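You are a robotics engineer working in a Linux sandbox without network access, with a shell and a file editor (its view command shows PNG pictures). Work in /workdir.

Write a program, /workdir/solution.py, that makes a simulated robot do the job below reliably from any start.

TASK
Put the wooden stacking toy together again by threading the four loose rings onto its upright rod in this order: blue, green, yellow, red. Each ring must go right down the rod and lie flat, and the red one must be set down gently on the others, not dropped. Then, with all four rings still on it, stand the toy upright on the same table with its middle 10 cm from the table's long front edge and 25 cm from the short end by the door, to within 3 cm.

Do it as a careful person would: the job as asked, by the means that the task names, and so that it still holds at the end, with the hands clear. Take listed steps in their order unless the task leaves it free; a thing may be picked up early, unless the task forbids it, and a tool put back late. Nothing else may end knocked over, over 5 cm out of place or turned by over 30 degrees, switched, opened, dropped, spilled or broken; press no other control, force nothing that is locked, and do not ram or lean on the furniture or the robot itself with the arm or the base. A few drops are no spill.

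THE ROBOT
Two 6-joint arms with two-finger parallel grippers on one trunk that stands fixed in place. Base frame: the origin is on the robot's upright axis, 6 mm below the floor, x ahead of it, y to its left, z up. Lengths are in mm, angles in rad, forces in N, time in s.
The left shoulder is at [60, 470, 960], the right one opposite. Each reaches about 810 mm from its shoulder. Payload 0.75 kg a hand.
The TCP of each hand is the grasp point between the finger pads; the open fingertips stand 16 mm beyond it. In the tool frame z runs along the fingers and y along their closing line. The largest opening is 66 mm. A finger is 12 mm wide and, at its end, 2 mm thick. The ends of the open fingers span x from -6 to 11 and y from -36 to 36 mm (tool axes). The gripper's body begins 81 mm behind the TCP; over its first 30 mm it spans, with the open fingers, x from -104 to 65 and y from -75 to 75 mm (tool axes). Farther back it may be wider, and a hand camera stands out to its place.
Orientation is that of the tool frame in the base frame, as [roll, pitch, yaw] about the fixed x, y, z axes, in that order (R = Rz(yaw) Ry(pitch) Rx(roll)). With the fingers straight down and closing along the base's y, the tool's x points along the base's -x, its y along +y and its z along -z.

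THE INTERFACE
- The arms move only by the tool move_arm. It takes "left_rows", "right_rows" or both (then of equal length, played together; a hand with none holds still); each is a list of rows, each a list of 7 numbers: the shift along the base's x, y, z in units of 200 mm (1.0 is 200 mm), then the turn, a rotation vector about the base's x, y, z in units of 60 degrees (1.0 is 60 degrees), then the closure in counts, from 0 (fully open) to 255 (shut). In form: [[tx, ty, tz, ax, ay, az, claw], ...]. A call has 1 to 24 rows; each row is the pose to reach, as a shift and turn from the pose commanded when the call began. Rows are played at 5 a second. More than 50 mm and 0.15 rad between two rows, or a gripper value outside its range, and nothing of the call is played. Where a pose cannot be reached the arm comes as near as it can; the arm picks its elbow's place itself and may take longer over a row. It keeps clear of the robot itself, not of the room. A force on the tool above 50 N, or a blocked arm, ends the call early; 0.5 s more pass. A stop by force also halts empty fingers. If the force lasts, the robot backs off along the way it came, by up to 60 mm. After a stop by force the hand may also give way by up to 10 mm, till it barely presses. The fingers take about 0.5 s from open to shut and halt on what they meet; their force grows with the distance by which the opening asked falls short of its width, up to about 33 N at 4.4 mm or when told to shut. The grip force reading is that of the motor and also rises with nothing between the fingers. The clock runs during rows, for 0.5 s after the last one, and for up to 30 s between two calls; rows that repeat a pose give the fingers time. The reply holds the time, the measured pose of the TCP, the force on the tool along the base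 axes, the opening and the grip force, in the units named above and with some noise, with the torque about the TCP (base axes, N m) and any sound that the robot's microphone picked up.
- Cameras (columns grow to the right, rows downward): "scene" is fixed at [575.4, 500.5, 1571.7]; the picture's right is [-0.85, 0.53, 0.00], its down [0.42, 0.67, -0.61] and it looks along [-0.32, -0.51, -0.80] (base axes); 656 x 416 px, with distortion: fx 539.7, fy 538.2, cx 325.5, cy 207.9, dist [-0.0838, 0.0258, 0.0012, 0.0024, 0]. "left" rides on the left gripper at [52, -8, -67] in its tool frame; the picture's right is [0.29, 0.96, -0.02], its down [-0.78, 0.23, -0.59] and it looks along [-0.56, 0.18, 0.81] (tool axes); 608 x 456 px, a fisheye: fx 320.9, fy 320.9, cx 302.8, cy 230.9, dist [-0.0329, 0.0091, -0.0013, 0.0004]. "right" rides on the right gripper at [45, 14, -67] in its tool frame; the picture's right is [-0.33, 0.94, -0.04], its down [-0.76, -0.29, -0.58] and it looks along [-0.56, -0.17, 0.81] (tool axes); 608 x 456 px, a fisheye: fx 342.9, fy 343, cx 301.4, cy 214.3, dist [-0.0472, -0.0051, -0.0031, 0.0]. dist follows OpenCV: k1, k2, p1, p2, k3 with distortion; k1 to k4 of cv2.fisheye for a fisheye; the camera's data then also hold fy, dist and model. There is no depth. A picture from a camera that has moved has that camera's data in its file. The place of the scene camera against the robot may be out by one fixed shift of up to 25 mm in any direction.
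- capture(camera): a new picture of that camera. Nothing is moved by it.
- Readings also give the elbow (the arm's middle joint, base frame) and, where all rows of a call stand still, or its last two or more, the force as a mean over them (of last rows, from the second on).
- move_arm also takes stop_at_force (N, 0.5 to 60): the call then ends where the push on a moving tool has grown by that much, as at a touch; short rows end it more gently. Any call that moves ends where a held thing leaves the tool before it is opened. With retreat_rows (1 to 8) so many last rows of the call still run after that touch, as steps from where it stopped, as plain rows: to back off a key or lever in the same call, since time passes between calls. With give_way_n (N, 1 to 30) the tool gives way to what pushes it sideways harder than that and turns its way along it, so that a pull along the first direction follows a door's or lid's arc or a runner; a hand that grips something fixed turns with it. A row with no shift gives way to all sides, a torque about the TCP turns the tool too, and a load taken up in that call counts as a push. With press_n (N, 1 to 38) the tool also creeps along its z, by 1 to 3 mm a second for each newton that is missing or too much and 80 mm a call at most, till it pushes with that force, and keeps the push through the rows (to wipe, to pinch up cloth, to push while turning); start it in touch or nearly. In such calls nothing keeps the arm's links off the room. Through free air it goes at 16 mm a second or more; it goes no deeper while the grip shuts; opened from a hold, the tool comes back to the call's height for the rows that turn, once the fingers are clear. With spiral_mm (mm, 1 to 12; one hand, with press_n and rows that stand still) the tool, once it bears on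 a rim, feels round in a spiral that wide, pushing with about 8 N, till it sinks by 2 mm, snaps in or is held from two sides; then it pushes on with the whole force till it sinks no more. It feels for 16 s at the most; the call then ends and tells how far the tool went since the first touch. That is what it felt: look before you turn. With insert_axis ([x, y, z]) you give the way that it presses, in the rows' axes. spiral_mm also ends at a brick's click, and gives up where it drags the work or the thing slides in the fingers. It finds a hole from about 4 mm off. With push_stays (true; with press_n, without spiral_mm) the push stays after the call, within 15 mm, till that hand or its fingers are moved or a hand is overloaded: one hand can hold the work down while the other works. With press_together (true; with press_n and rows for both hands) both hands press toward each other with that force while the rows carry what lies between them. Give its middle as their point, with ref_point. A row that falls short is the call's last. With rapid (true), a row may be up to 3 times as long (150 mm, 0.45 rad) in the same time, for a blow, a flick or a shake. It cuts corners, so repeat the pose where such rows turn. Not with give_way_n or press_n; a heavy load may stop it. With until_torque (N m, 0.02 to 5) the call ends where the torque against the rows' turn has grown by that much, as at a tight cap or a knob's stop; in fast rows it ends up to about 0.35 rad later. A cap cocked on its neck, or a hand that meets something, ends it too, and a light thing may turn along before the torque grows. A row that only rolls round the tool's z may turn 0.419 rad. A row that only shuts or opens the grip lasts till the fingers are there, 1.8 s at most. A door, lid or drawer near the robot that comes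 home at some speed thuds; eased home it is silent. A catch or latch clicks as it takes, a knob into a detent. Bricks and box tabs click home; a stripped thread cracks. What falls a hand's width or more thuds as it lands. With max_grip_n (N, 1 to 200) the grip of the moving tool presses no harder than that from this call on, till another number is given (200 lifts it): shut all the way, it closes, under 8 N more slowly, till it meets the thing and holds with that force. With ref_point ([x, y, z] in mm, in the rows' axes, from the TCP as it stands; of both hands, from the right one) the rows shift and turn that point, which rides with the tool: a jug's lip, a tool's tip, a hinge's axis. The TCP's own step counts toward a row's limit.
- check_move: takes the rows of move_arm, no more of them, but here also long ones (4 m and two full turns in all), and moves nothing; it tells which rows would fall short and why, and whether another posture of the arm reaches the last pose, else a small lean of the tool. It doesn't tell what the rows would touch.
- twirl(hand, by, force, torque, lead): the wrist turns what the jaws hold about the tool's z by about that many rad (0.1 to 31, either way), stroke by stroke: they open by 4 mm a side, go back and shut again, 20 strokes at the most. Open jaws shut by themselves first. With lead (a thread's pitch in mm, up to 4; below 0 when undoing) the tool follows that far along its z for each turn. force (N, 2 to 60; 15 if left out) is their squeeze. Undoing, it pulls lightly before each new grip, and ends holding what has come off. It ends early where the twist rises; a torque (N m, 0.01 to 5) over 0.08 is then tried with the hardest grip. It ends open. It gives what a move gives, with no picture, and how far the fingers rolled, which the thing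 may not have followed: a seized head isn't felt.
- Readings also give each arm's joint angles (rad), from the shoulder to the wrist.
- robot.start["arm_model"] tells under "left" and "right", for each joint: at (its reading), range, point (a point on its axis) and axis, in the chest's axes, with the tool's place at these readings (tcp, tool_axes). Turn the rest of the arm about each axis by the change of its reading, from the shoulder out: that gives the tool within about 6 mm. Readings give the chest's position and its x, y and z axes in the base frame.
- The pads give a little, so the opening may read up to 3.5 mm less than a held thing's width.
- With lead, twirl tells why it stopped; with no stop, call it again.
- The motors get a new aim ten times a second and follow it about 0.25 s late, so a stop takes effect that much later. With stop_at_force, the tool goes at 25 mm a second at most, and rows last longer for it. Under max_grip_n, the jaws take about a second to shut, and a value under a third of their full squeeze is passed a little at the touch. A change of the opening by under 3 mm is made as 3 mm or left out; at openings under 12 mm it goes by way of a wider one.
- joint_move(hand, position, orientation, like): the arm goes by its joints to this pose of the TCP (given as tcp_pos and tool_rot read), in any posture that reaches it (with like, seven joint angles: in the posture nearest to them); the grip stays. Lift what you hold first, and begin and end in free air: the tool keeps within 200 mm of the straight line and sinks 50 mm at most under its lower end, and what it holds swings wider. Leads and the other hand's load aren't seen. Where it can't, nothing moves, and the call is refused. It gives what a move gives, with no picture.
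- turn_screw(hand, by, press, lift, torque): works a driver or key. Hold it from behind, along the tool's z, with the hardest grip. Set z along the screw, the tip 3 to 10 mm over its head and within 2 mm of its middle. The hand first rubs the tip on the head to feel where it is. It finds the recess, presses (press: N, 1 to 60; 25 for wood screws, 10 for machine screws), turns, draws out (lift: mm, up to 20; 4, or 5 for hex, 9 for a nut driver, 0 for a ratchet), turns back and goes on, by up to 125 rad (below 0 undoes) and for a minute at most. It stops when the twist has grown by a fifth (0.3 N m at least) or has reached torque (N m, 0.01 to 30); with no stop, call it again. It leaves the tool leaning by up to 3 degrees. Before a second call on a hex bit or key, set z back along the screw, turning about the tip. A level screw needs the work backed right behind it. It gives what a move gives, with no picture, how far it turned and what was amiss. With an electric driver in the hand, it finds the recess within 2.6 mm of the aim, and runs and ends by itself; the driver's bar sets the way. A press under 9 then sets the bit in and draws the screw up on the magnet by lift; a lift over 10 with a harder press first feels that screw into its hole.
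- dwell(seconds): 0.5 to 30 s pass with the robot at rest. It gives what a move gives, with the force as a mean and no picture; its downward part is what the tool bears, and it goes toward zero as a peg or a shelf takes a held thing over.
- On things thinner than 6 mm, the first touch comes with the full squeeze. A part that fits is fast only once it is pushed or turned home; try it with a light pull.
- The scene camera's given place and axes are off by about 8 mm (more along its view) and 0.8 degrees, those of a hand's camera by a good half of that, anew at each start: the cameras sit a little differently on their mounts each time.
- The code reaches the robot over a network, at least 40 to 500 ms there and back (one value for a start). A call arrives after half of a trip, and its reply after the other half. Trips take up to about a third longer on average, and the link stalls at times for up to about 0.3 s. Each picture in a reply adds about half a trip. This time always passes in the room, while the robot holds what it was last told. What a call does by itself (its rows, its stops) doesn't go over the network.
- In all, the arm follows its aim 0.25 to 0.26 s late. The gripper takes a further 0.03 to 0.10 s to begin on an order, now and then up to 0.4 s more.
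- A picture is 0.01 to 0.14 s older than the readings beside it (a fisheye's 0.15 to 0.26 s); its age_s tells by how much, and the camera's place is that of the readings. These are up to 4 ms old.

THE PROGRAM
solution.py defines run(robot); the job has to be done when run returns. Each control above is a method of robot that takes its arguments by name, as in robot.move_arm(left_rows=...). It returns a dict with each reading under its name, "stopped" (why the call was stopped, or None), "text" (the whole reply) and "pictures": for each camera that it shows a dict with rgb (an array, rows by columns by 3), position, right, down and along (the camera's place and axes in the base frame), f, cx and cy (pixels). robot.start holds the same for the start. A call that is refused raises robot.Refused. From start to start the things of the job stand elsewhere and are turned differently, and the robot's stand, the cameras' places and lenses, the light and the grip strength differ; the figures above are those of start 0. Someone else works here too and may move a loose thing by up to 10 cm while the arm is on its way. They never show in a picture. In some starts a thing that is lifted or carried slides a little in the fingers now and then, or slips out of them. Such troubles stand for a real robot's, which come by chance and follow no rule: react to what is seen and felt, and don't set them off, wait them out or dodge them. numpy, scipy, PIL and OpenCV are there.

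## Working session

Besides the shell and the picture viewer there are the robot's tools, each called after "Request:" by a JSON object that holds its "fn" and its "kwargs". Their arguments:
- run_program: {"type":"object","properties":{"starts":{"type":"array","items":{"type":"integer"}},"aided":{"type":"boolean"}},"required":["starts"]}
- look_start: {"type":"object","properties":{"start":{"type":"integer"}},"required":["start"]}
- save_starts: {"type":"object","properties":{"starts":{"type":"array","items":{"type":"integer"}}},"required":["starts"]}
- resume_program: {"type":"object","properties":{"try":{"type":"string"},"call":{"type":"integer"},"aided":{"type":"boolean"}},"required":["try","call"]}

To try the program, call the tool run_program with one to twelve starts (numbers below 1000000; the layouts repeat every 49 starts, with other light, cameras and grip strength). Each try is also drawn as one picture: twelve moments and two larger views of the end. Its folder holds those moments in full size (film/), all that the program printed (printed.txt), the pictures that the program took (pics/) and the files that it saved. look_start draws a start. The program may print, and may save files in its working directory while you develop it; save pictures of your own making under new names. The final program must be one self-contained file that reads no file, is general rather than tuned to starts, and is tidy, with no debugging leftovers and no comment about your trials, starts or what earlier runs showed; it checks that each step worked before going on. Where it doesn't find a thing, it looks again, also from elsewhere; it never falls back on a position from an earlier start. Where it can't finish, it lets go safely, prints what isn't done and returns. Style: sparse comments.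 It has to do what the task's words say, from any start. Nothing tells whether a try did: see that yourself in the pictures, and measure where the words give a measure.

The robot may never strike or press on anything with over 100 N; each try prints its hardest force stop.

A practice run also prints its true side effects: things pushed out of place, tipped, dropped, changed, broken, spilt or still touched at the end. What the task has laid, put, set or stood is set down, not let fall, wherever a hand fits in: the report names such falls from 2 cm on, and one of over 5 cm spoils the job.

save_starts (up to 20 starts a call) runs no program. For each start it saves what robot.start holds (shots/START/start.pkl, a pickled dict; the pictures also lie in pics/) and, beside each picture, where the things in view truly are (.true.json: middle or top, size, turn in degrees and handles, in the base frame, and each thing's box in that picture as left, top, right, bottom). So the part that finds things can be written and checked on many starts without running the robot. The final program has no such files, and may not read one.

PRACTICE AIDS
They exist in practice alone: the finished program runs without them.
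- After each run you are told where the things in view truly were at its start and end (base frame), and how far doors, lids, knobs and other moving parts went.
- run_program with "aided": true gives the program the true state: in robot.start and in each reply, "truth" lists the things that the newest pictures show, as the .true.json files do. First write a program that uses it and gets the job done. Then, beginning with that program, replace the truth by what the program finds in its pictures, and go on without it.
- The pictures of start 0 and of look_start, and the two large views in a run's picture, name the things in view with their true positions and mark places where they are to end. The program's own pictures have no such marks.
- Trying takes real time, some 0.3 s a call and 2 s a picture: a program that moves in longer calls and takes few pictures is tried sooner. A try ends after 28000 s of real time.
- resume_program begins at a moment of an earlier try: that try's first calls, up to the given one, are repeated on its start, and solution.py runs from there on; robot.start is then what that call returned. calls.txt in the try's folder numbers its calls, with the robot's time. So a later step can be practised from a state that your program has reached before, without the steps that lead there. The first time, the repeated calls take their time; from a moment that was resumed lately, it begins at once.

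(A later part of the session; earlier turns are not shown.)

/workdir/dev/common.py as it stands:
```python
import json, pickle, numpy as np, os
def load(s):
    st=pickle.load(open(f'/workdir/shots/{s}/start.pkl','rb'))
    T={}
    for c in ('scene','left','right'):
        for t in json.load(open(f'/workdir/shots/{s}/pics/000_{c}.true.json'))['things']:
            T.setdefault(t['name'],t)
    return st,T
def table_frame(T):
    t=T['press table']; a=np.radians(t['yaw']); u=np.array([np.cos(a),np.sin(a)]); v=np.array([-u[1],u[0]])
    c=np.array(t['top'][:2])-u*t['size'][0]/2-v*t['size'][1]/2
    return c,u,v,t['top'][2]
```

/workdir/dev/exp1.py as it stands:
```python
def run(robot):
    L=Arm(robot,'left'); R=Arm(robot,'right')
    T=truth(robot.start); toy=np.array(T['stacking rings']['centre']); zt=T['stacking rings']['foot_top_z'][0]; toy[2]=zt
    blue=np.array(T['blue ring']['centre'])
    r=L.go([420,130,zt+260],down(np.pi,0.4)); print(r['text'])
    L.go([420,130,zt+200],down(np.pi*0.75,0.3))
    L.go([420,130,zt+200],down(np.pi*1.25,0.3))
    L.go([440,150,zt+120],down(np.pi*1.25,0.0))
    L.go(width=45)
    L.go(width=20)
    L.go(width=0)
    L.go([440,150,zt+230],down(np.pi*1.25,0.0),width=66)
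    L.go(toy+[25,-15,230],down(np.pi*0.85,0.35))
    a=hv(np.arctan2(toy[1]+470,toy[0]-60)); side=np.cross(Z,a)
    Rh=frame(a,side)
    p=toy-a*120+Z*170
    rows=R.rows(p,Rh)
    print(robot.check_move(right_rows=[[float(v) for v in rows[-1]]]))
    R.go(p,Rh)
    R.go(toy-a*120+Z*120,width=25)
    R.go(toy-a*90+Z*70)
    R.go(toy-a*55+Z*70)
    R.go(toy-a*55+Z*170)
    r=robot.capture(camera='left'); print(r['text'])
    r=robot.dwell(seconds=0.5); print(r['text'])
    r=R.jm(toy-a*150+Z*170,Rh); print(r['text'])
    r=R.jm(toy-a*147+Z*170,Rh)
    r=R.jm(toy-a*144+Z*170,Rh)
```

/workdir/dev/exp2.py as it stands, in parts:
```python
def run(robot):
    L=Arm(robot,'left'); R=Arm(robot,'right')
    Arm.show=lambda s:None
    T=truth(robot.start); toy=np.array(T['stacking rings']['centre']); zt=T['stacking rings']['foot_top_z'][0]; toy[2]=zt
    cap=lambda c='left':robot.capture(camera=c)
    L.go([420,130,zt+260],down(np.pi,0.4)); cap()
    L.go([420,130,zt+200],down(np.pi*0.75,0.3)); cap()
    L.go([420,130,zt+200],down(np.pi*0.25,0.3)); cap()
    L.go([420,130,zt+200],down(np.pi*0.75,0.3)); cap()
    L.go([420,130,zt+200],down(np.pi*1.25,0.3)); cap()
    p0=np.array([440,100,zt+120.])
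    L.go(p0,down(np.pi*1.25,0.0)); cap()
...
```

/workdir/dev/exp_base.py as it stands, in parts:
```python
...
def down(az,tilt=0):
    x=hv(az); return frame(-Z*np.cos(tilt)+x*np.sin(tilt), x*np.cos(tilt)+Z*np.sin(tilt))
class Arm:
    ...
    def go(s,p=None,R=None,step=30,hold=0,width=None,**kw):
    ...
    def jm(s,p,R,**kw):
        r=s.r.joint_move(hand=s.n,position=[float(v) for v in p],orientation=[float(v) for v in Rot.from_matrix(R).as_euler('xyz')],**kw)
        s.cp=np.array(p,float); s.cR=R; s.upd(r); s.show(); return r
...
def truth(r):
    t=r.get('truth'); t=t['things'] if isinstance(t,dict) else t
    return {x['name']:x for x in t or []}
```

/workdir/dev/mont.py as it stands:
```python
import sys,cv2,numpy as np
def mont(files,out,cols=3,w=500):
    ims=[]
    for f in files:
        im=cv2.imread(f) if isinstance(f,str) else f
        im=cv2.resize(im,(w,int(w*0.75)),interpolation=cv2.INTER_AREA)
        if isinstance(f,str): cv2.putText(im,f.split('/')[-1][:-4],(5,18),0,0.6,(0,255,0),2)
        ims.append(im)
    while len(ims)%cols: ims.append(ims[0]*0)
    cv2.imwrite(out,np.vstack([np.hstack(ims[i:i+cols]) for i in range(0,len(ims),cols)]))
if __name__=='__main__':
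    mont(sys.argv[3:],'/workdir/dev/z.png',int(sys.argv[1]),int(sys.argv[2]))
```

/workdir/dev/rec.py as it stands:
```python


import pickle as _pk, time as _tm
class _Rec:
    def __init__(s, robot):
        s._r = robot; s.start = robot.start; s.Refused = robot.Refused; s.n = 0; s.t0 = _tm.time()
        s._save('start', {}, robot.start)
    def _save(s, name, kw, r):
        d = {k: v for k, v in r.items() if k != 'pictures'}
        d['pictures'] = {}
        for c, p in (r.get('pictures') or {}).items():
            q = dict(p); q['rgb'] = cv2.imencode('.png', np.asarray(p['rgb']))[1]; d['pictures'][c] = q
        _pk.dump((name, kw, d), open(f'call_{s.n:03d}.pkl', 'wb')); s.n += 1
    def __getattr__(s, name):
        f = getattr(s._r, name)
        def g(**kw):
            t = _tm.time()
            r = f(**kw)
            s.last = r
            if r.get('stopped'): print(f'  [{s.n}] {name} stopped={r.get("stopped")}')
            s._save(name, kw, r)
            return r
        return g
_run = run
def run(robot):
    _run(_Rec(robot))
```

View /workdir/dev/z.png

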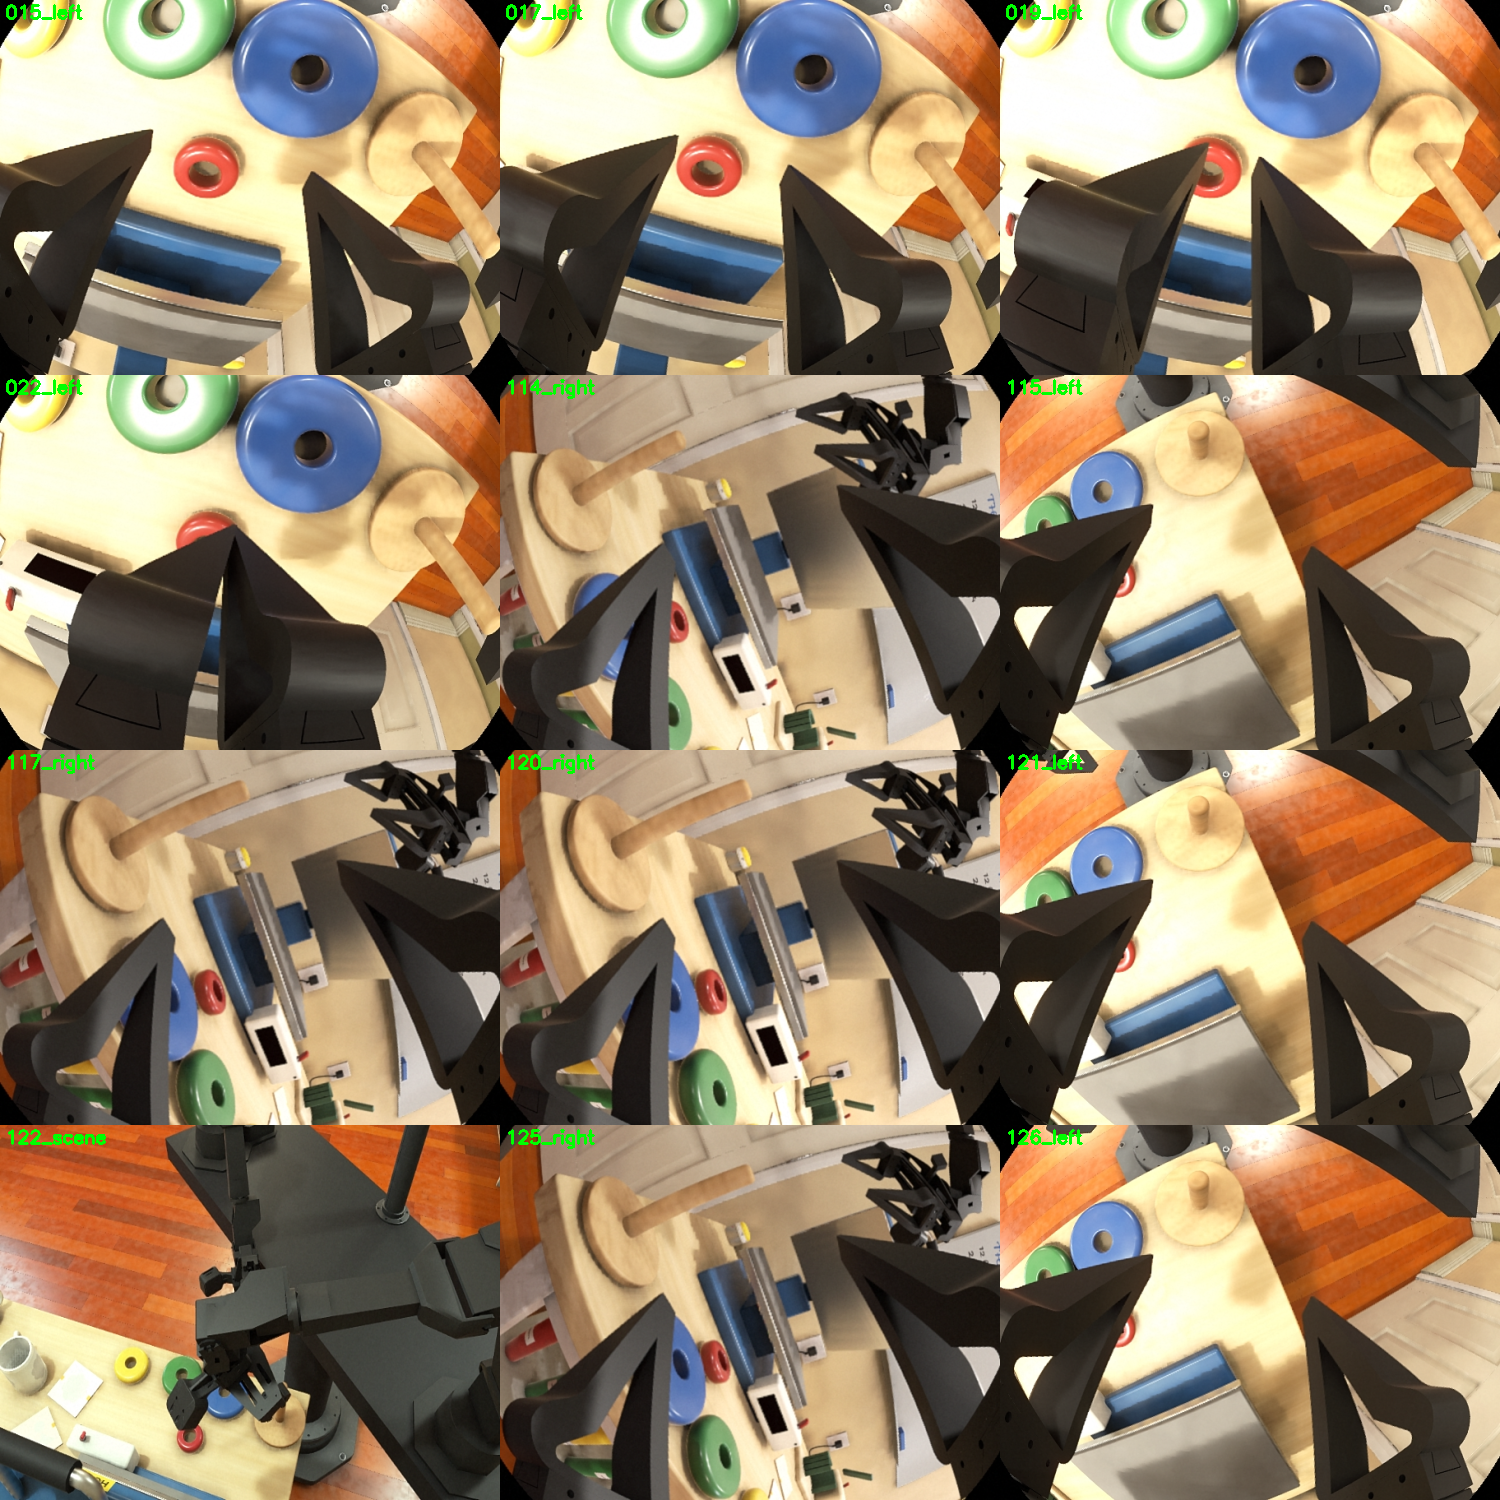

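```bash
cd /workdir/dev && cat >> common.py <<'EOF'
import glob, cv2
def calls(run):
    out=[]
    for f in sorted(glob.glob(f'/workdir/runs/{run}*/call_*.pkl')):
        n,kw,d=pickle.load(open(f,'rb'))
        for p in d['pictures'].values(): p['rgb']=cv2.imdecode(p['rgb'],1)
        out.append((n,kw,d))
    return out
EOF
cat > kin.py <<'EOF'
import numpy as np
from scipy.spatial.transform import Rotation as Rot
import cv2
def rotv(w): return cv2.Rodrigues(np.asarray(w,float))[0]
def logr(R): return Rot.from_matrix(R).as_rotvec()
J6=[0,1,3,4,5,6]
class Chain:
    def __init__(s,start,n):
        m=start['arm_model'][n]; o=np.array([0,0,960.])
        s.at=np.array(m['at'])[J6]; s.pt=np.array(m['point'])[J6]+o; ax=np.array(m['axis'])[J6]; s.ax=ax/np.linalg.norm(ax,axis=1)[:,None]
        s.p0=np.array(m['tcp'])+o; s.R0=Rot.from_matrix(np.array(m['tool_axes']).T).as_matrix(); s.lim=np.array(m['range'])[J6]
    def fk(s,q,full=False):
        R=np.eye(3);t=np.zeros(3);P=[];A=[]
        for i in range(6):
            P.append(R@s.pt[i]+t);A.append(R@s.ax[i])
            Ri=rotv(s.ax[i]*(q[i]-s.at[i])); t=t+R@(s.pt[i]-Ri@s.pt[i]); R=R@Ri
        p=R@s.p0+t
        return (p,R@s.R0,np.array(P),np.array(A)) if full else (p,R@s.R0)
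    def ik(s,p,R,q):
        q=np.array(q,float)
        for _ in range(50):
            a,B,P,A=s.fk(q,True); e=np.r_[p-a,200*logr(R@B.T)]
            if np.abs(e).max()<1e-3: break
            J=np.vstack([np.cross(A,a-P).T,200*A.T]); d=np.linalg.solve(J.T@J+np.eye(6),J.T@e); q+=d*min(1,0.3/np.abs(d).max())
        return q
EOF
cat > a1.py <<'EOF'
from common import *; from kin import *
import sys
np.set_printoptions(precision=1,suppress=True,linewidth=200)
C=calls(sys.argv[1]); st=C[0][2]; n='left'; ch=Chain(st,n)
cp=np.array(st[n+'_tcp_pos']); cR=Rot.from_euler('xyz',st[n+'_tool_rot']).as_matrix(); ql=ch.at
for i,(nm,kw,d) in enumerate(C):
    if nm=='move_arm' and n+'_rows' in kw:
        r=np.array(kw[n+'_rows'][-1]); cp=cp+r[:3]*200; cR=rotv(r[3:6]*np.pi/3)@cR
        q=np.array(d[n+'_joint angles'])[J6]; p=np.array(d[n+'_tcp_pos']); R=Rot.from_euler('xyz',d[n+'_tool_rot']).as_matrix()
        qc=ch.ik(cp,cR,q)
        if i<20 or i%2==0: print(i,'fkerr',ch.fk(q)[0]-p,'dq',np.round((q-ql)*1000).astype(int),'lag',np.round((q-qc)*1000).astype(int))
        ql=q
EOF
python3 a1.py 006
```

```text
1 fkerr [ 0.4 -0.1  0.1] dq [ -16  787 -917  265  419   73] lag [  3 -25  50 -13 -27  -8]
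3 fkerr [0.3 0.1 0.3] dq [  89   16  203 -260 -192 -774] lag [-8 29  4 13 -2  4]
5 fkerr [ 0.2 -0.4  0.5] dq [  117  -236   415  -288  -420 -1407] lag [ -7  48 -33  21  39  -7]
7 fkerr [-0.1 -0.1  0.6] dq [-110  192 -391  281  412 1396] lag [ -1 -15  28   6 -10  -7]
9 fkerr [-0.  -0.1 -0.4] dq [-113 -195  400  288 -419 1409] lag [  8  33  -3 -15   8   2]
11 fkerr [ 0.2  0.1 -0.1] dq [ 127  136  -47 -289 -161  185] lag [  1 -13  29  -4   2   3]
13 fkerr [-0.2 -0.4  0.2] dq [  4   2  -4 -13  -5   5] lag [  5 -11  25 -17  -3   8]
15 fkerr [-0.2 -0.4  0.2] dq [0 0 0 4 0 0] lag [  5 -11  25 -13  -3   8]
17 fkerr [-0.2 -0.3  0.2] dq [ 0  0  0 -2  0  0] lag [  5 -11  25 -15  -3   8]
19 fkerr [-0.2 -0.3  0.2] dq [0 0 0 0 0 0] lag [  5 -11  25 -15  -3   8]
20 fkerr [-0.1 -0.4 -0.1] dq [ 0  0 -5  0 10  0] lag [  5  -5  27 -15  -6   8]
22 fkerr [-0.7 -0.3 -0.2] dq [ 0  0 -5  0 12  0] lag [  5   5  29 -15  -6   8]
24 fkerr [-0.1 -0.5 -0.1] dq [  0   0 -10   0  11   0] lag [  5  16  31 -15 -13   8]
26 fkerr [-0.3 -0.6  0. ] dq [ 0  0  0  0 -5  0] lag [  5  16  17 -15  -1   8]
28 fkerr [-0.5 -0.2 -0.4] dq [  0   0   9   0 -14   0] lag [  5   5  10 -15  -1   8]
30 fkerr [-0.1 -0.6  0.3] dq [  0   0   4   0 -10   0] lag [  5  -5  10 -15  -2   8]
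32 fkerr [-0.3 -0.4 -0.2] dq [  0   5   6   0 -11   0] lag [  5 -12  11 -15  -2   8]
34 fkerr [-0.1 -0.4 -0.3] dq [  0   4  11   0 -16   0] lag [  5 -14  13 -15  -4   8]
36 fkerr [-0.5 -0.2 -0.5] dq [ 0  0  0  0 15  0] lag [  5   2  25 -15  -9   8]
38 fkerr [-0.2 -0.3 -0.2] dq [  0   0 -35   0  16   0] lag [  5 -12  30 -15 -11   8]
40 fkerr [-0.3 -0.3  0.1] dq [  0  18 -36   0  19   0] lag [  5 -16  34 -15 -10   8]
42 fkerr [-0.4 -0.1 -0.6] dq [  0  25 -42   0  19   0] lag [  5 -14  36 -15 -13  10]
44 fkerr [ 0.  -0.4  0.3] dq [  0   2  25   0 -14   0] lag [  5  12  13 -15  -4  10]
46 fkerr [-0.5 -0.3 -0.3] dq [  0 -22  40   0 -17  -2] lag [  5  33   9 -15  -1   8]
48 fkerr [-0.4 -0.3 -0.2] dq [  0 -17  33   0 -14   0] lag [  5  32   7 -15  -1   8]
50 fkerr [-0.8 -0.2 -0.5] dq [  0 -20  38   0 -18   0] lag [  5  31  11 -15  -3   8]
52 fkerr [-0.  -0.7  0.8] dq [  0 -21  35   0 -16   0] lag [  5  30   5 -15  -1   8]
54 fkerr [-0.4 -0.  -0.6] dq [  0   0 -34   0  16   0] lag [  5  -6  31 -15 -10   8]
56 fkerr [ 0.  -0.3  0.2] dq [-7  2 -3  0  2 -5] lag [  8 -13  29 -15 -10  12]
58 fkerr [0.4 0.2 0.5] dq [ -9   0  -2   0   0 -11] lag [  6 -12  26 -15  -9  11]
60 fkerr [-0.3  0.1 -0.7] dq [-9  2 -1  0  1 -9] lag [  8 -12  28 -15  -9  13]
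62 fkerr [-0.2  0.2 -0.5] dq [3 0 2 0 0 0] lag [  1 -12  28 -15  -9   4]
64 fkerr [-0.2  0.3 -0.5] dq [10  0  0  0  0  8] lag [  1 -10  25 -15  -8   4]
66 fkerr [ 0.1  0.3 -0.5] dq [ 9  0  0  0  0 11] lag [  1  -9  24 -15  -7   5]
68 fkerr [-0.1 -0.6  0.4] dq [11 -2  0  0 -1  9] lag [  3 -11  24 -15  -8   5]
70 fkerr [ 0.3 -0.1  0.2] dq [ 9  0  0  0  0 10] lag [  1 -12  25 -15  -9   5]
72 fkerr [-0.  -0.1  0.5] dq [-10   0   0   0   1 -12] lag [  8 -11  24 -15  -7  12]
74 fkerr [0.6 0.3 0.3] dq [ -2  -2 -60   0 100   0] lag [  6  29  28 -15 -12  13]
76 fkerr [-0.1 -0.3  0.6] dq [ 0  0  3  0 -3  0] lag [  8 -11  11 -15  -1  13]
78 fkerr [-0.1 -0.5 -0.1] dq [  0 -10 -24   0  82   2] lag [  8  29  31 -15 -14  13]
80 fkerr [ 0.1 -0.2  0.1] dq [  -2  133 -327    0  154   -3] lag [  6 -21  48 -15 -20  10]
82 fkerr [0.2 0.2 0.1] dq [ 0 -2  7  0 -4  0] lag [  5  27  17 -15  -5   8]
84 fkerr [-0.1  0.2  0.5] dq [   0   91 -215    0   97    0] lag [  5 -20  41 -15 -14   8]
86 fkerr [-0.1 -0.1 -0.3] dq [  0   0 -72   0 107   0] lag [  5  24  28 -15 -10   8]
88 fkerr [ 0.1 -0.1 -0.1] dq [  1  51  47   0 -96   0] lag [  6 -16  14 -15  -2   8]
90 fkerr [ 0.2  0.  -0.1] dq [ -271  -387   191   209   513 -1042] lag [  1  22   3   1 -11  10]
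```

```bash
cd /workdir/dev && python3 - <<'EOF'
import cv2,numpy as np
P='/workdir/runs/006_start0/pics/'
def z(f,x,y,w,h,k): return cv2.resize(cv2.imread(P+f)[y:y+h,x:x+w],None,fx=k,fy=k,interpolation=cv2.INTER_CUBIC)
a=z('117_right.png',40,20,300,190,4); b=z('015_left.png',170,0,300,250,4)
cv2.imwrite('z.png',np.vstack([a,b]))
EOF
```

```text
(no output)
```

View /workdir/dev/z.png

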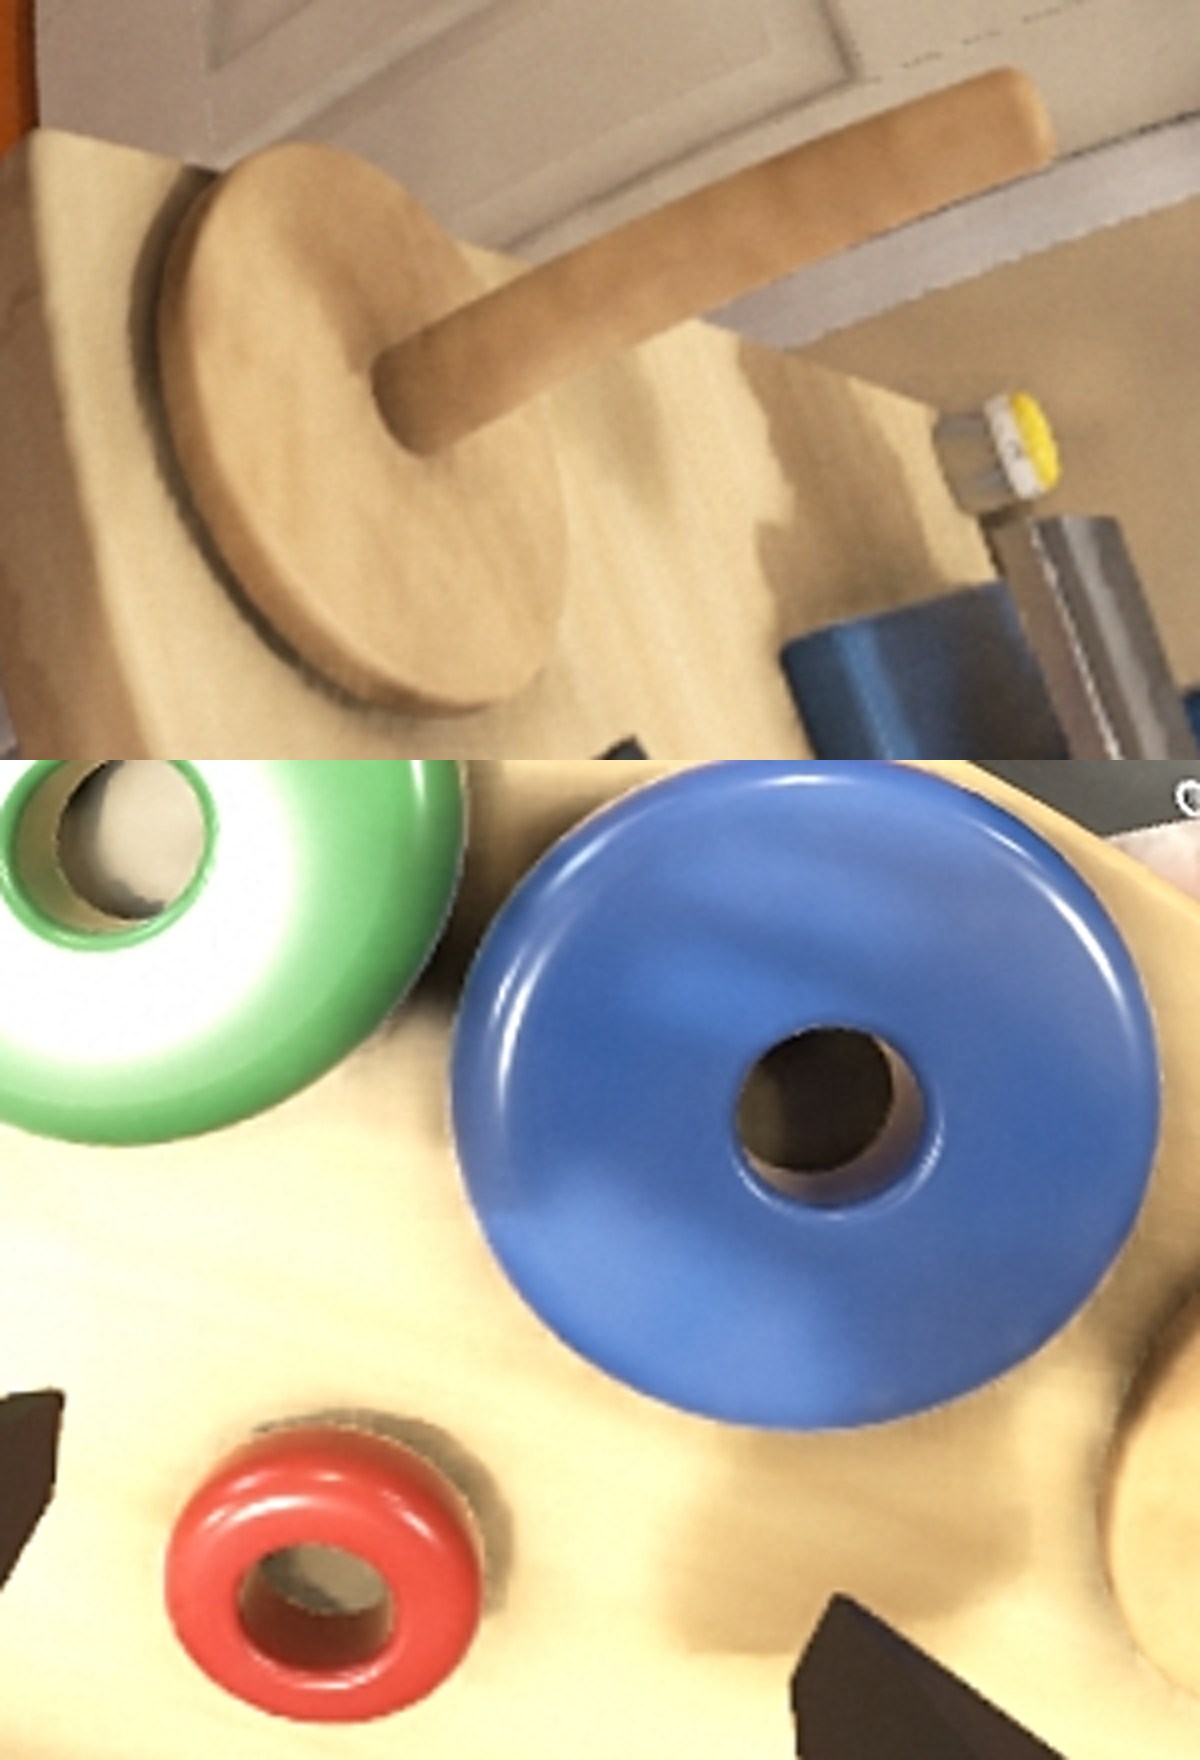

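```bash
cd /workdir/dev && cat > vis0.py <<'EOF'
import numpy as np, cv2
from scipy.optimize import least_squares
from kin import *
Z=np.array([0,0,1.])
class Cam:
    def __init__(s,p):
        s.rgb=np.asarray(p['rgb']); s.im=s.rgb.astype(np.float32); s.p=np.array(p['position'],float)
        s.R=Rot.from_matrix(np.column_stack([p['right'],p['down'],p['along']])).as_matrix()
        s.f=np.array([p['f'],p.get('fy',p['f'])]); s.c=np.array([p['cx'],p['cy']]); s.k=np.array(p['dist']); s.fish=p['model']=='fisheye'
    def pix(s,P,p=None,R=None):
        X=(np.asarray(P)-(s.p if p is None else p))@(s.R if R is None else R); k=s.k
        if s.fish:
            r=np.hypot(X[...,0],X[...,1])+1e-9; t=np.minimum(np.arctan2(r,X[...,2]),1.35); t2=t*t
            return X[...,:2]*(t*(1+t2*(k[0]+t2*(k[1]+t2*(k[2]+t2*k[3]))))/r)[...,None]*s.f+s.c
        z=np.maximum(X[...,2],1); x=X[...,0]/z; y=X[...,1]/z; r2=np.minimum(x*x+y*y,1.5); g=1+r2*(k[0]+r2*(k[1]+r2*k[4]))
        return np.stack([x*g+2*k[2]*x*y+k[3]*(r2+2*x*x),y*g+k[2]*(r2+2*y*y)+2*k[3]*x*y],-1)*s.f+s.c
def sample(im,uv): return cv2.remap(im,uv[...,0].astype(np.float32),uv[...,1].astype(np.float32),cv2.INTER_LINEAR,borderMode=cv2.BORDER_REPLICATE)
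def tint(im,c):
    r,g,b=np.moveaxis(im,-1,0); s=im.max(-1)+25
    return {'blue':b-r,'green':g-r,'yellow':np.minimum(r,g)-b,'red':r-g,'wood':r-b}[c]/s
def torus(c,R,fil,h,eye,ph):
    e=np.stack([np.cos(ph),np.sin(ph),0*ph],-1); m=c+e*(R-fil); d=eye-m; a=(d*e).sum(-1)
    m=m+Z*np.where(a>0,-1,1)[:,None]*(h/2-fil); d=eye-m; b=d[:,2]
    psi=np.arctan2(b,a)-np.arccos(fil/np.hypot(a,b))
    return m+fil*(e*np.cos(psi)[:,None]+Z*np.sin(psi)[:,None])
def circle(c,R,ph): return c+R*np.stack([np.cos(ph),np.sin(ph),0*ph],-1)
def normals(uv):
    t=np.gradient(uv,axis=0); n=np.stack([t[:,1],-t[:,0]],-1); return n/np.linalg.norm(n,axis=1)[:,None]
def edges(cam,uv,n,w,col=None,sign=1):
    t=np.arange(-w-2,w+2.01,0.5); Q=uv[:,None]+n[:,None]*t[None,:,None]; P=sample(cam.sm,Q)
    g=np.linalg.norm(P[:,2:]-P[:,:-2],axis=-1)[:,3:-3]
    if col:
        f=tint(P,col); g=g*np.clip(sign*(f[:,:-8]-f[:,8:]),0,0.4)*2.5
    t=t[4:-4]; i=np.clip(g.argmax(1),1,len(t)-2); r=np.arange(len(i)); a,b,c=g[r,i-1],g[r,i],g[r,i+1]
    off=t[i]+0.25*np.clip((a-c)/(a-2*b+c-1e-6),-1,1); hit=uv+n*off[:,None]
    ok=(b>4)&(sample(cam.ok,hit[:,None])[:,0]>0.9)&(b>=a)&(b>=c)
    return hit,ok
EOF
cat > a2.py <<'EOF'
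from common import *; from vis0 import *; from mont import mont
import sys
np.set_printoptions(precision=1,suppress=True,linewidth=200)
C=calls(sys.argv[1]); st=C[0][2]
T={t['name']:t for t in st['truth']}; cols=['blue','green','yellow','red']
cen={c:np.array(T[c+' ring']['centre'])+[0,0,.4] for c in cols}; zt=T['blue ring']['foot_top_z'][0]
ph=np.linspace(0,2*np.pi,48,endpoint=False)
shape=np.array([50,44,38,26.5,9,12.5,1.5]+[0]*8)
def model(c,sh,eye):
    i=cols.index(c); cc=cen[c]+[sh[7+2*i],sh[8+2*i],0]
    return torus(cc,sh[i],sh[4],21,eye,ph), circle(cc+Z*(10.5-sh[6]),sh[5],ph[::2])
def pose(cam,x): return cam.p+x[:3],rotv(x[3:6]/57.3)@cam.R
views=[];ims=[]
for i,(nm,kw,d) in enumerate(C):
    if 'left_tcp_pos' in d: rd=d
    for cn,p in d['pictures'].items():
        if cn=='right' and i>0: continue
        cam=Cam(p); cam.sm=cv2.GaussianBlur(cam.im,(0,0),0.7); m=((cam.sm.max(-1)<75)&(np.ptp(cam.sm,axis=-1)<25)).astype(np.uint8)
        m=cv2.morphologyEx(m,cv2.MORPH_OPEN,np.ones((3,3)));nl,lab,stt,_=cv2.connectedComponentsWithStats(m); m=((stt[lab,4]>4000)&(lab>0)).astype(np.uint8); m[[0,-1]]=1;m[:,[0,-1]]=1
        cam.ok=1-cv2.dilate(m,np.ones((7,7))).astype(np.float32)
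        best=None; F={c:tint(cam.sm,c) for c in cols}; g=np.stack(np.meshgrid(np.arange(-40,41,2),np.arange(-40,41,2)),-1).reshape(-1,1,2); sc=0
        for k,c in enumerate(cols):
            a=cam.pix(circle(cen[c],shape[k]-5,ph));b=cam.pix(circle(cen[c],shape[k]+6,ph))
            sc=sc+(np.clip(sample(F[c],a+g)-sample(F[c],b+g),0,.3)*sample(cam.ok,a+g)*sample(cam.ok,b+g)).sum(1)
        sh=g[sc.argmax(),0]; x=np.r_[0,0,0,cam.R@np.array([sh[1],-sh[0],0])/cam.f[0]*57.3]
        for w in (10,8,5,3,2):
            obs=[]
            for c in cols:
                for j,P in enumerate(model(c,shape,pose(cam,x)[0])):
                    uv=cam.pix(P,*pose(cam,x)); n=normals(uv); n*=np.sign(((uv-uv.mean(0))*n).sum())
                    h,ok=edges(cam,uv,n,w,c,1-2*j); obs.append((c,j,h,n,ok))
            def res(x,sh,cam=cam,obs=obs):
                p,R=pose(cam,x); return np.concatenate([((cam.pix(model(c,sh,p)[j],p,R)-h)*n).sum(1)[ok] for c,j,h,n,ok in obs]+[x/100])
            x=least_squares(res,x,args=(shape,),loss='cauchy',f_scale=w/4).x
        views.append([i,cn,cam,x,res,rd])
def tot(v): return np.concatenate([w[4](v[15+6*k:21+6*k],v[:15]) for k,w in enumerate(views)]+[v[7:15]*3])
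v=least_squares(tot,np.concatenate([shape]+[w[3] for w in views]),loss='cauchy',f_scale=.5,max_nfev=8).x
print(np.round(v[:15],2).tolist())
out=[]
for k,(i,cn,cam,x,res,rd) in enumerate(views):
    x=v[15+6*k:21+6*k]; r=res(x,v[:15]); p,R=pose(cam,x); s=''
    if cn!='scene':
        tcp=np.array(rd[cn+'_tcp_pos']); Rt=Rot.from_euler('xyz',rd[cn+'_tool_rot']).as_matrix(); s=f"tcp err {p+rotv(x[3:]/57.3)@(tcp-cam.p)-tcp} rot in tool {Rt.T@x[3:]} cam in tool {Rt.T@(cam.p-tcp)}"
    print(i,cn,x[:3],x[3:],len(r),f'{np.median(np.abs(r)):.2f}',s); out.append((i,cn,p,R))
pickle.dump(out,open('poses.pkl','wb'))
EOF
time python3 a2.py 006
```

```text
[51.43, 45.17, 39.35, 27.2, 9.3, 13.11, 2.05, 0.63, 0.07, 0.15, 0.18, -0.06, 1.11, 0.35, 0.53]
0 scene [ -1.2   5.5 -14.5] [-0.4  0.  -0.8] 290 0.17 
0 right [-6.5  2.8  5. ] [ 2.6  2.  -0.9] 183 0.15 tcp err [-9.1  5.2  2.9] rot in tool [-2.6  2.   0.9] cam in tool [ 45.1  13.7 -65.8]
0 left [-3.5 -3.9  1.8] [ 1.5 -2.7  0.4] 234 0.20 tcp err [-0.5 -1.8  4.4] rot in tool [-1.5 -2.6 -0.4] cam in tool [ 51.3  -7.6 -67.8]
2 left [ 1.6 -6.8  1.1] [ 2.  -1.6  0.7] 153 0.20 tcp err [ 3.7 -3.7  2. ] rot in tool [-1.6 -1.6 -1.4] cam in tool [ 50.1  -8.1 -67.6]
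4 left [-6.5 -5.5  3.4] [ 1.6 -2.9  0.2] 194 0.19 tcp err [-2.4 -3.2  4.3] rot in tool [-3.  -1.  -1.2] cam in tool [ 50.8  -7.3 -67.4]
6 left [-0.8 -3.5  8.1] [ 0.9 -1.7 -0.4] 178 0.21 tcp err [ 1.5 -2.1  7.2] rot in tool [-0.6  1.9  0.1] cam in tool [ 51.1  -7.3 -67.8]
8 left [-6.5 -5.5  3.7] [ 1.6 -2.9  0.2] 215 0.19 tcp err [-2.5 -3.2  4.7] rot in tool [-2.9 -0.9 -1.1] cam in tool [ 50.8  -7.8 -67.8]
10 left [-2.3 -4.8  0.2] [ 2.1 -2.2 -0.4] 195 0.23 tcp err [ 0.9 -2.   1.9] rot in tool [-0.1 -3.1  0.3] cam in tool [ 51.1  -7.3 -68. ]
12 left [-6.5 -5.1  2.3] [ 1.1 -3.2 -0.9] 152 0.30 tcp err [-2.1 -4.3  4.9] rot in tool [ 1.5 -3.1  0.8] cam in tool [ 50.6  -7.9 -67.1]
14 left [-6.5 -5.6  2. ] [ 1.2 -3.2 -0.8] 151 0.28 tcp err [-2.2 -4.7  4.8] rot in tool [ 1.5 -3.1  0.8] cam in tool [ 50.8  -7.4 -68. ]
16 left [-6.  -5.8  2.2] [ 1.3 -3.1 -0.9] 128 0.23 tcp err [-1.8 -4.9  4.9] rot in tool [ 1.3 -3.1  0.8] cam in tool [ 50.9  -7.5 -67.8]
18 left [-9.5 -8.4  1.4] [ 2.1 -4.2 -0.9] 117 0.27 tcp err [-4.1 -6.5  5.4] rot in tool [ 1.5 -4.4  0.9] cam in tool [ 50.8  -7.5 -67.8]
91 left [-3.3 -3.6  0.5] [ 2.  -2.4  0. ] 103 0.21 tcp err [ 0.2 -0.7  1.8] rot in tool [-1.8 -2.5 -0.9] cam in tool [ 51.5  -7.1 -67.8]
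94 left [-3.1 -4.1  0.9] [ 2.1 -2.4 -0. ] 103 0.20 tcp err [ 0.3 -1.1  2.2] rot in tool [-1.9 -2.4 -0.8] cam in tool [ 51.   -7.5 -67.6]
97 left [-2.6 -4.7  1.3] [ 2.2 -2.3 -0. ] 103 0.21 tcp err [ 0.7 -1.5  2.5] rot in tool [-2.  -2.3 -0.9] cam in tool [ 51.   -7.5 -67.6]
100 left [-3.  -4.8  1.3] [ 2.2 -2.4 -0. ] 103 0.19 tcp err [ 0.4 -1.6  2.5] rot in tool [-2.  -2.4 -0.9] cam in tool [ 51.   -7.5 -67.6]
101 scene [ -5.    4.2 -13.8] [-0.3 -0.2 -0.8] 185 0.23 
105 left [-2.7 -4.2  1.1] [ 2.1 -2.3 -0. ] 103 0.19 tcp err [ 0.6 -1.2  2.3] rot in tool [-1.9 -2.4 -0.9] cam in tool [ 51.   -7.4 -67.6]
106 scene [ -5.6   4.8 -14.7] [-0.4 -0.2 -0.7] 183 0.22 
real	0m13.558s
user	0m14.112s
sys	0m0.351s
```

```bash
cd /workdir/dev && cat > exp3.py <<'EOF'
def run(robot):
    Arm.show=lambda s:None
    T=truth(robot.start); toy=np.array(T['stacking rings']['centre']); zt=T['stacking rings']['foot_top_z'][0]; toy[2]=zt
    cen={c:np.array(T[c+' ring']['centre']) for c in ('blue','green','yellow','red')}
    n='left' if cen['blue'][1]>-80 else 'right'; o='right' if n=='left' else 'left'
    A=Arm(robot,n); B=Arm(robot,o)
    B.jm([300,-470 if o=='right' else 470,1120],down(np.pi))
    A.jm(A.p,down(np.pi))
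    rng=np.random.default_rng(int(zt))
    sh=np.array([60,470 if n=='left' else -470,0])
    mid=(cen['blue']+cen['green']+cen['red']+toy)/4; mid[2]=zt
    back=np.arctan2(*(sh-mid)[1::-1])%(2*np.pi)
    for i in range(14):
        az=back+rng.uniform(-1.3,1.3); p=mid+[rng.uniform(-60,60),rng.uniform(-60,60),rng.uniform(180,260)]
        R=down(az,rng.uniform(0,0.5))
        A.go(p,R); robot.capture(camera=n)
        for k in range(2):
            p=p+rng.uniform(-25,25,3); p[2]=max(p[2],zt+180); R=Rot.from_rotvec(rng.uniform(-.08,.08,3)).as_matrix()@R
            A.go(p,R,step=10,hold=1)
        robot.capture(camera=n)
    for w in (66,50,35,20,10):
        A.go(width=w,hold=2); robot.capture(camera=n)
EOF
cat exp_base.py exp3.py rec.py > ../solution.py
```

```text
(no output)
```

Request:
{"fn": "run_program", "kwargs": {"starts": [0,8,9], "aided": true}}

```text
start 0: the program ran to its end; ended at 118 s after 82 calls; force stops 0; side effects: none; picture: runs/007_start0/film.png
truly, at the start (base frame, mm): blue ring middle [384.0, 110.0, 747.0], turned 131.0 degrees; stacking rings middle [311.0, 217.0, 802.0], turned 127.0 degrees; green ring middle [448.0, 28.0, 747.0], turned 131.0 degrees; yellow ring middle [536.0, -61.0, 747.0], turned 153.0 degrees; red ring middle [491.0, 146.0, 747.0], turned -38.0 degrees; press table top [1004.0, -162.0, 737.0], turned -49.0 degrees; heat press platen middle [715.0, 306.0, 1002.0], turned to 49.9 degrees (shut 0.0, open 50.0)
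truly, at the end (base frame, mm): blue ring middle [384.0, 110.0, 747.0], turned 131.0 degrees; stacking rings middle [311.0, 217.0, 802.0], turned 127.0 degrees; green ring middle [448.0, 28.0, 747.0], turned 131.0 degrees; yellow ring middle [536.0, -61.0, 747.0], turned 153.0 degrees; red ring middle [491.0, 146.0, 747.0], turned -38.0 degrees; press table top [1004.0, -162.0, 737.0], turned -49.0 degrees; heat press power switch middle [675.0, 62.0, 814.0], turned to -0.0 degrees (shut 0.0, open 48.0); heat press platen middle [715.0, 306.0, 1002.0], turned to 49.9 degrees (shut 0.0, open 50.0); heat press middle [715.0, 274.0, 814.0], turned -49.0 degrees; taped coaster middle [667.0, -88.0, 739.0], turned 116.0 degrees; taped coaster middle [777.0, -35.0, 739.0], turned -176.0 degrees; wrapped mug middle [747.0, -186.0, 783.0], turned -100.0 degrees
truly, parts that move: heat press platen turns from 0 (shut) to 50 (open) degrees: 49.9 at the start, 49.9 to 49.9 on the way, 49.9 at the end; heat press power switch turns from 0 (shut) to 48 (open) degrees: -0 at the start, -0 to -0 on the way, -0 at the end

start 8: the program ran to its end; ended at 78 s after 82 calls; force stops 0; side effects: none; picture: runs/007_start8/film.png
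truly, at the start (base frame, mm): blue ring middle [345.0, 118.0, 725.0], turned 133.0 degrees; stacking rings middle [287.0, 220.0, 780.0], turned 125.0 degrees; green ring middle [412.0, 39.0, 725.0], turned 133.0 degrees; yellow ring middle [498.0, -27.0, 725.0], turned 43.0 degrees; red ring middle [446.0, 160.0, 725.0], turned -7.0 degrees; press table top [973.0, -119.0, 714.0], turned -47.0 degrees; heat press platen middle [667.0, 331.0, 980.0], turned to 49.9 degrees (shut 0.0, open 50.0)
truly, at the end (base frame, mm): blue ring middle [345.0, 118.0, 725.0], turned 133.0 degrees; stacking rings middle [287.0, 220.0, 780.0], turned 125.0 degrees; green ring middle [412.0, 39.0, 725.0], turned 133.0 degrees; yellow ring middle [498.0, -27.0, 725.0], turned 43.0 degrees; red ring middle [446.0, 160.0, 725.0], turned -7.0 degrees; press table top [973.0, -119.0, 714.0], turned -47.0 degrees; heat press power switch middle [638.0, 85.0, 792.0], turned to -0.0 degrees (shut 0.0, open 48.0); heat press platen middle [667.0, 331.0, 980.0], turned to 49.9 degrees (shut 0.0, open 50.0); heat press middle [668.0, 299.0, 792.0], turned -47.0 degrees; taped coaster middle [617.0, -113.0, 716.0], turned 93.0 degrees
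truly, parts that move: heat press platen turns from 0 (shut) to 50 (open) degrees: 49.9 at the start, 49.9 to 49.9 on the way, 49.9 at the end; heat press power switch turns from 0 (shut) to 48 (open) degrees: -0 at the start, -0 to -0 on the way, -0 at the end; dial turns from 0 (shut) to 355 (open) degrees: 0 at the start, 0 to 0 on the way, 0 at the end

start 9: the program ran to its end; ended at 94 s after 82 calls; force stops 0; side effects: none; picture: runs/007_start9/film.png
truly, at the start (base frame, mm): blue ring middle [363.0, -196.0, 776.0], turned 95.0 degrees; stacking rings middle [372.0, -45.0, 835.0], turned -97.0 degrees; green ring middle [367.0, -307.0, 776.0], turned 95.0 degrees; yellow ring middle [428.0, -427.0, 776.0], turned 135.0 degrees; red ring middle [479.0, -258.0, 776.0], turned 110.0 degrees; press table top [736.0, -818.0, 765.0], turned -85.0 degrees; heat press power switch middle [591.0, -418.0, 848.0], turned to -0.0 degrees (shut 0.0, open 48.0); taped coaster middle [428.0, -598.0, 767.0], turned 96.0 degrees
truly, at the end (base frame, mm): blue ring middle [363.0, -196.0, 776.0], turned 95.0 degrees; stacking rings middle [393.0, -67.0, 835.0], turned -97.0 degrees; green ring middle [367.0, -307.0, 776.0], turned 95.0 degrees; yellow ring middle [428.0, -427.0, 776.0], turned 135.0 degrees; red ring middle [479.0, -258.0, 776.0], turned 110.0 degrees; heat press power switch middle [591.0, -418.0, 848.0], turned to -0.0 degrees (shut 0.0, open 48.0); taped coaster middle [428.0, -598.0, 767.0], turned 96.0 degrees; heat press platen middle [777.0, -232.0, 1047.0], turned to 49.9 degrees (shut 0.0, open 50.0); heat press middle [756.0, -259.0, 848.0], turned -85.0 degrees
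truly, parts that move: heat press power switch turns from 0 (shut) to 48 (open) degrees: -0 at the start, -0 to -0 on the way, -0 at the end; heat press platen turns from 0 (shut) to 50 (open) degrees: 49.9 at the start, 49.9 to 49.9 on the way, 49.9 at the end
```

```bash
cd /workdir/dev && cat > a3.py <<'EOF'
from common import *; from kin import *
import sys
np.set_printoptions(precision=2,suppress=True,linewidth=200)
Z=np.array([0,0,1.])
def tau(ch,q):
    p,R,P,A=ch.fk(q,True); M=[(P[2],0.8,1),(P[4],0.5,2),(p-R[:,2]*100,0.8,4)]
    return np.array([sum(-m*np.cross(A[j],X-P[j])[2]*9.81e-3 for X,m,k in M if j<=k) for j in range(6)])
for run in sys.argv[1:]:
    C=calls(run); st=C[0][2]; n=C[2][1]['hand']; ch=Chain(st,n); ql=ch.at; D=[]
    for i,(nm,kw,d) in enumerate(C):
        if nm=='joint_move' and kw['hand']==n: cp=np.array(kw['position']); cR=Rot.from_euler('xyz',kw['orientation']).as_matrix()
        elif nm=='move_arm' and n+'_rows' in kw:
            r=np.array(kw[n+'_rows'][-1]); cp=cp+r[:3]*200; cR=rotv(r[3:6]*np.pi/3)@cR
        else: continue
        ex=[l for l in d['text'].split('\n') if 'reach' in l or 'leant' in l]
        if ex: print(i,ex)
        q=np.array(d[n+'_joint angles'])[J6]; qc=ch.ik(cp,cR,q)
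        if not ex and np.abs(q-ql).max()<0.3: D.append((q-ql,q-qc,tau(ch,q)))
        ql=q
    D=np.array(D); print(run,n,len(D))
    for j in range(6):
        m=np.abs(D[:,0,j])>0.006; s=np.sign(D[m,0,j]); t=D[m,2,j]; y=D[m,1,j]*1000
        X=np.column_stack([t,-s]) if j in(1,2,3,4) else np.column_stack([s*0+1,-s])
        c=np.linalg.lstsq(X,y,rcond=None)[0]
        X2=np.column_stack([t,-s,-s*np.abs(t),s*0+1]); c2=np.linalg.lstsq(X2,y,rcond=None)[0]
        print(j,m.sum(),'tau',np.array([t.min(),t.max()]),c,f'{np.std(y-X@c):.1f}',c2,f'{np.std(y-X2@c2):.1f}')
EOF
python3 a3.py 007_start0 007_start8 007_start9; cd ../runs; python3 ../dev/mont.py 4 380 $(ls 007_start8/pics/*.png | sed -n '4~4p') $(ls 007_start9/pics/*.png | sed -n '4~5p')
```

```text
25 ['left hand out of reach, approached as far as the arm can: row 2 (row 2: joint 5 at its end (1 is at the shoulder); short by 5.0 mm and 0.017 rad)']
26 ['left hand out of reach, approached as far as the arm can: row 3 (row 3: joint 5 at its end (1 is at the shoulder); short by 9.0 mm and 0.035 rad)']
007_start0 left 31
0 21 tau [0. 0.] [-18.76   3.33] 13.1 [  0.     3.33   0.   -18.76] 13.1
1 19 tau [6.39 9.49] [-0.81 15.25] 25.7 [-9.46  3.8   1.06 70.8 ] 24.5
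2 27 tau [3.4  3.81] [20.64 24.57] 58.9 [-147.97  313.34  -80.84  604.24] 56.4
3 23 tau [-0.22  0.34] [-10.52   3.41] 11.0 [-21.08   5.02  -2.02  17.54] 10.9
4 27 tau [-0.4   0.02] [182.62  -5.41] 32.0 [171.03   0.24 -27.49  -3.68] 31.9
5 20 tau [0. 0.] [-13.95   7.12] 16.8 [  0.     7.12   0.   -13.95] 16.8
007_start8 left 35
0 22 tau [0. 0.] [-0.06  3.21] 1.4 [ 0.    3.21  0.   -0.06] 1.4
1 14 tau [6.87 8.78] [ 3.09 19.68] 3.0 [  2.14 -20.37   5.19   8.04] 2.1
2 25 tau [3.16 3.76] [1.82 7.49] 4.0 [  7.41  12.65  -1.52 -19.83] 3.9
3 24 tau [-0.22  0.3 ] [5.79 3.26] 1.9 [ 5.5   2.85  3.44 -0.02] 1.9
4 27 tau [-0.38  0.06] [6.5  4.84] 3.5 [ 3.84  4.5   2.3  -0.77] 3.5
5 26 tau [0. 0.] [0.69 3.91] 2.8 [0.   3.91 0.   0.69] 2.8
10 ['right hand out of reach, approached as far as the arm can: row 2 (row 2: joint 5 at its end (1 is at the shoulder); short by 8.0 mm and 0.017 rad)']
45 ['right hand out of reach, approached as far as the arm can: row 3 (row 3: joint 5 at its end (1 is at the shoulder); short by 5.0 mm and 0.017 rad)']
007_start9 right 32
0 24 tau [0. 0.] [18.81  2.88] 6.6 [ 0.    2.88  0.   18.81] 6.6
1 21 tau [5.49 8.7 ] [-4.11 17.4 ] 30.0 [-7.72 -9.03  3.63 26.73] 29.6
2 25 tau [3.13 3.76] [46.74 29.8 ] 115.6 [ -36.74 -262.85   85.68  285.09] 115.0
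3 22 tau [-0.28  0.2 ] [14.61 20.05] 29.5 [87.99 -2.14 24.48 41.73] 23.2
4 25 tau [-0.4 -0. ] [383.06  14.25] 81.9 [-148.22    8.95    2.43 -146.41] 65.9
5 26 tau [0. 0.] [54.64 -2.54] 34.3 [ 0.   -2.54  0.   54.64] 34.3
```

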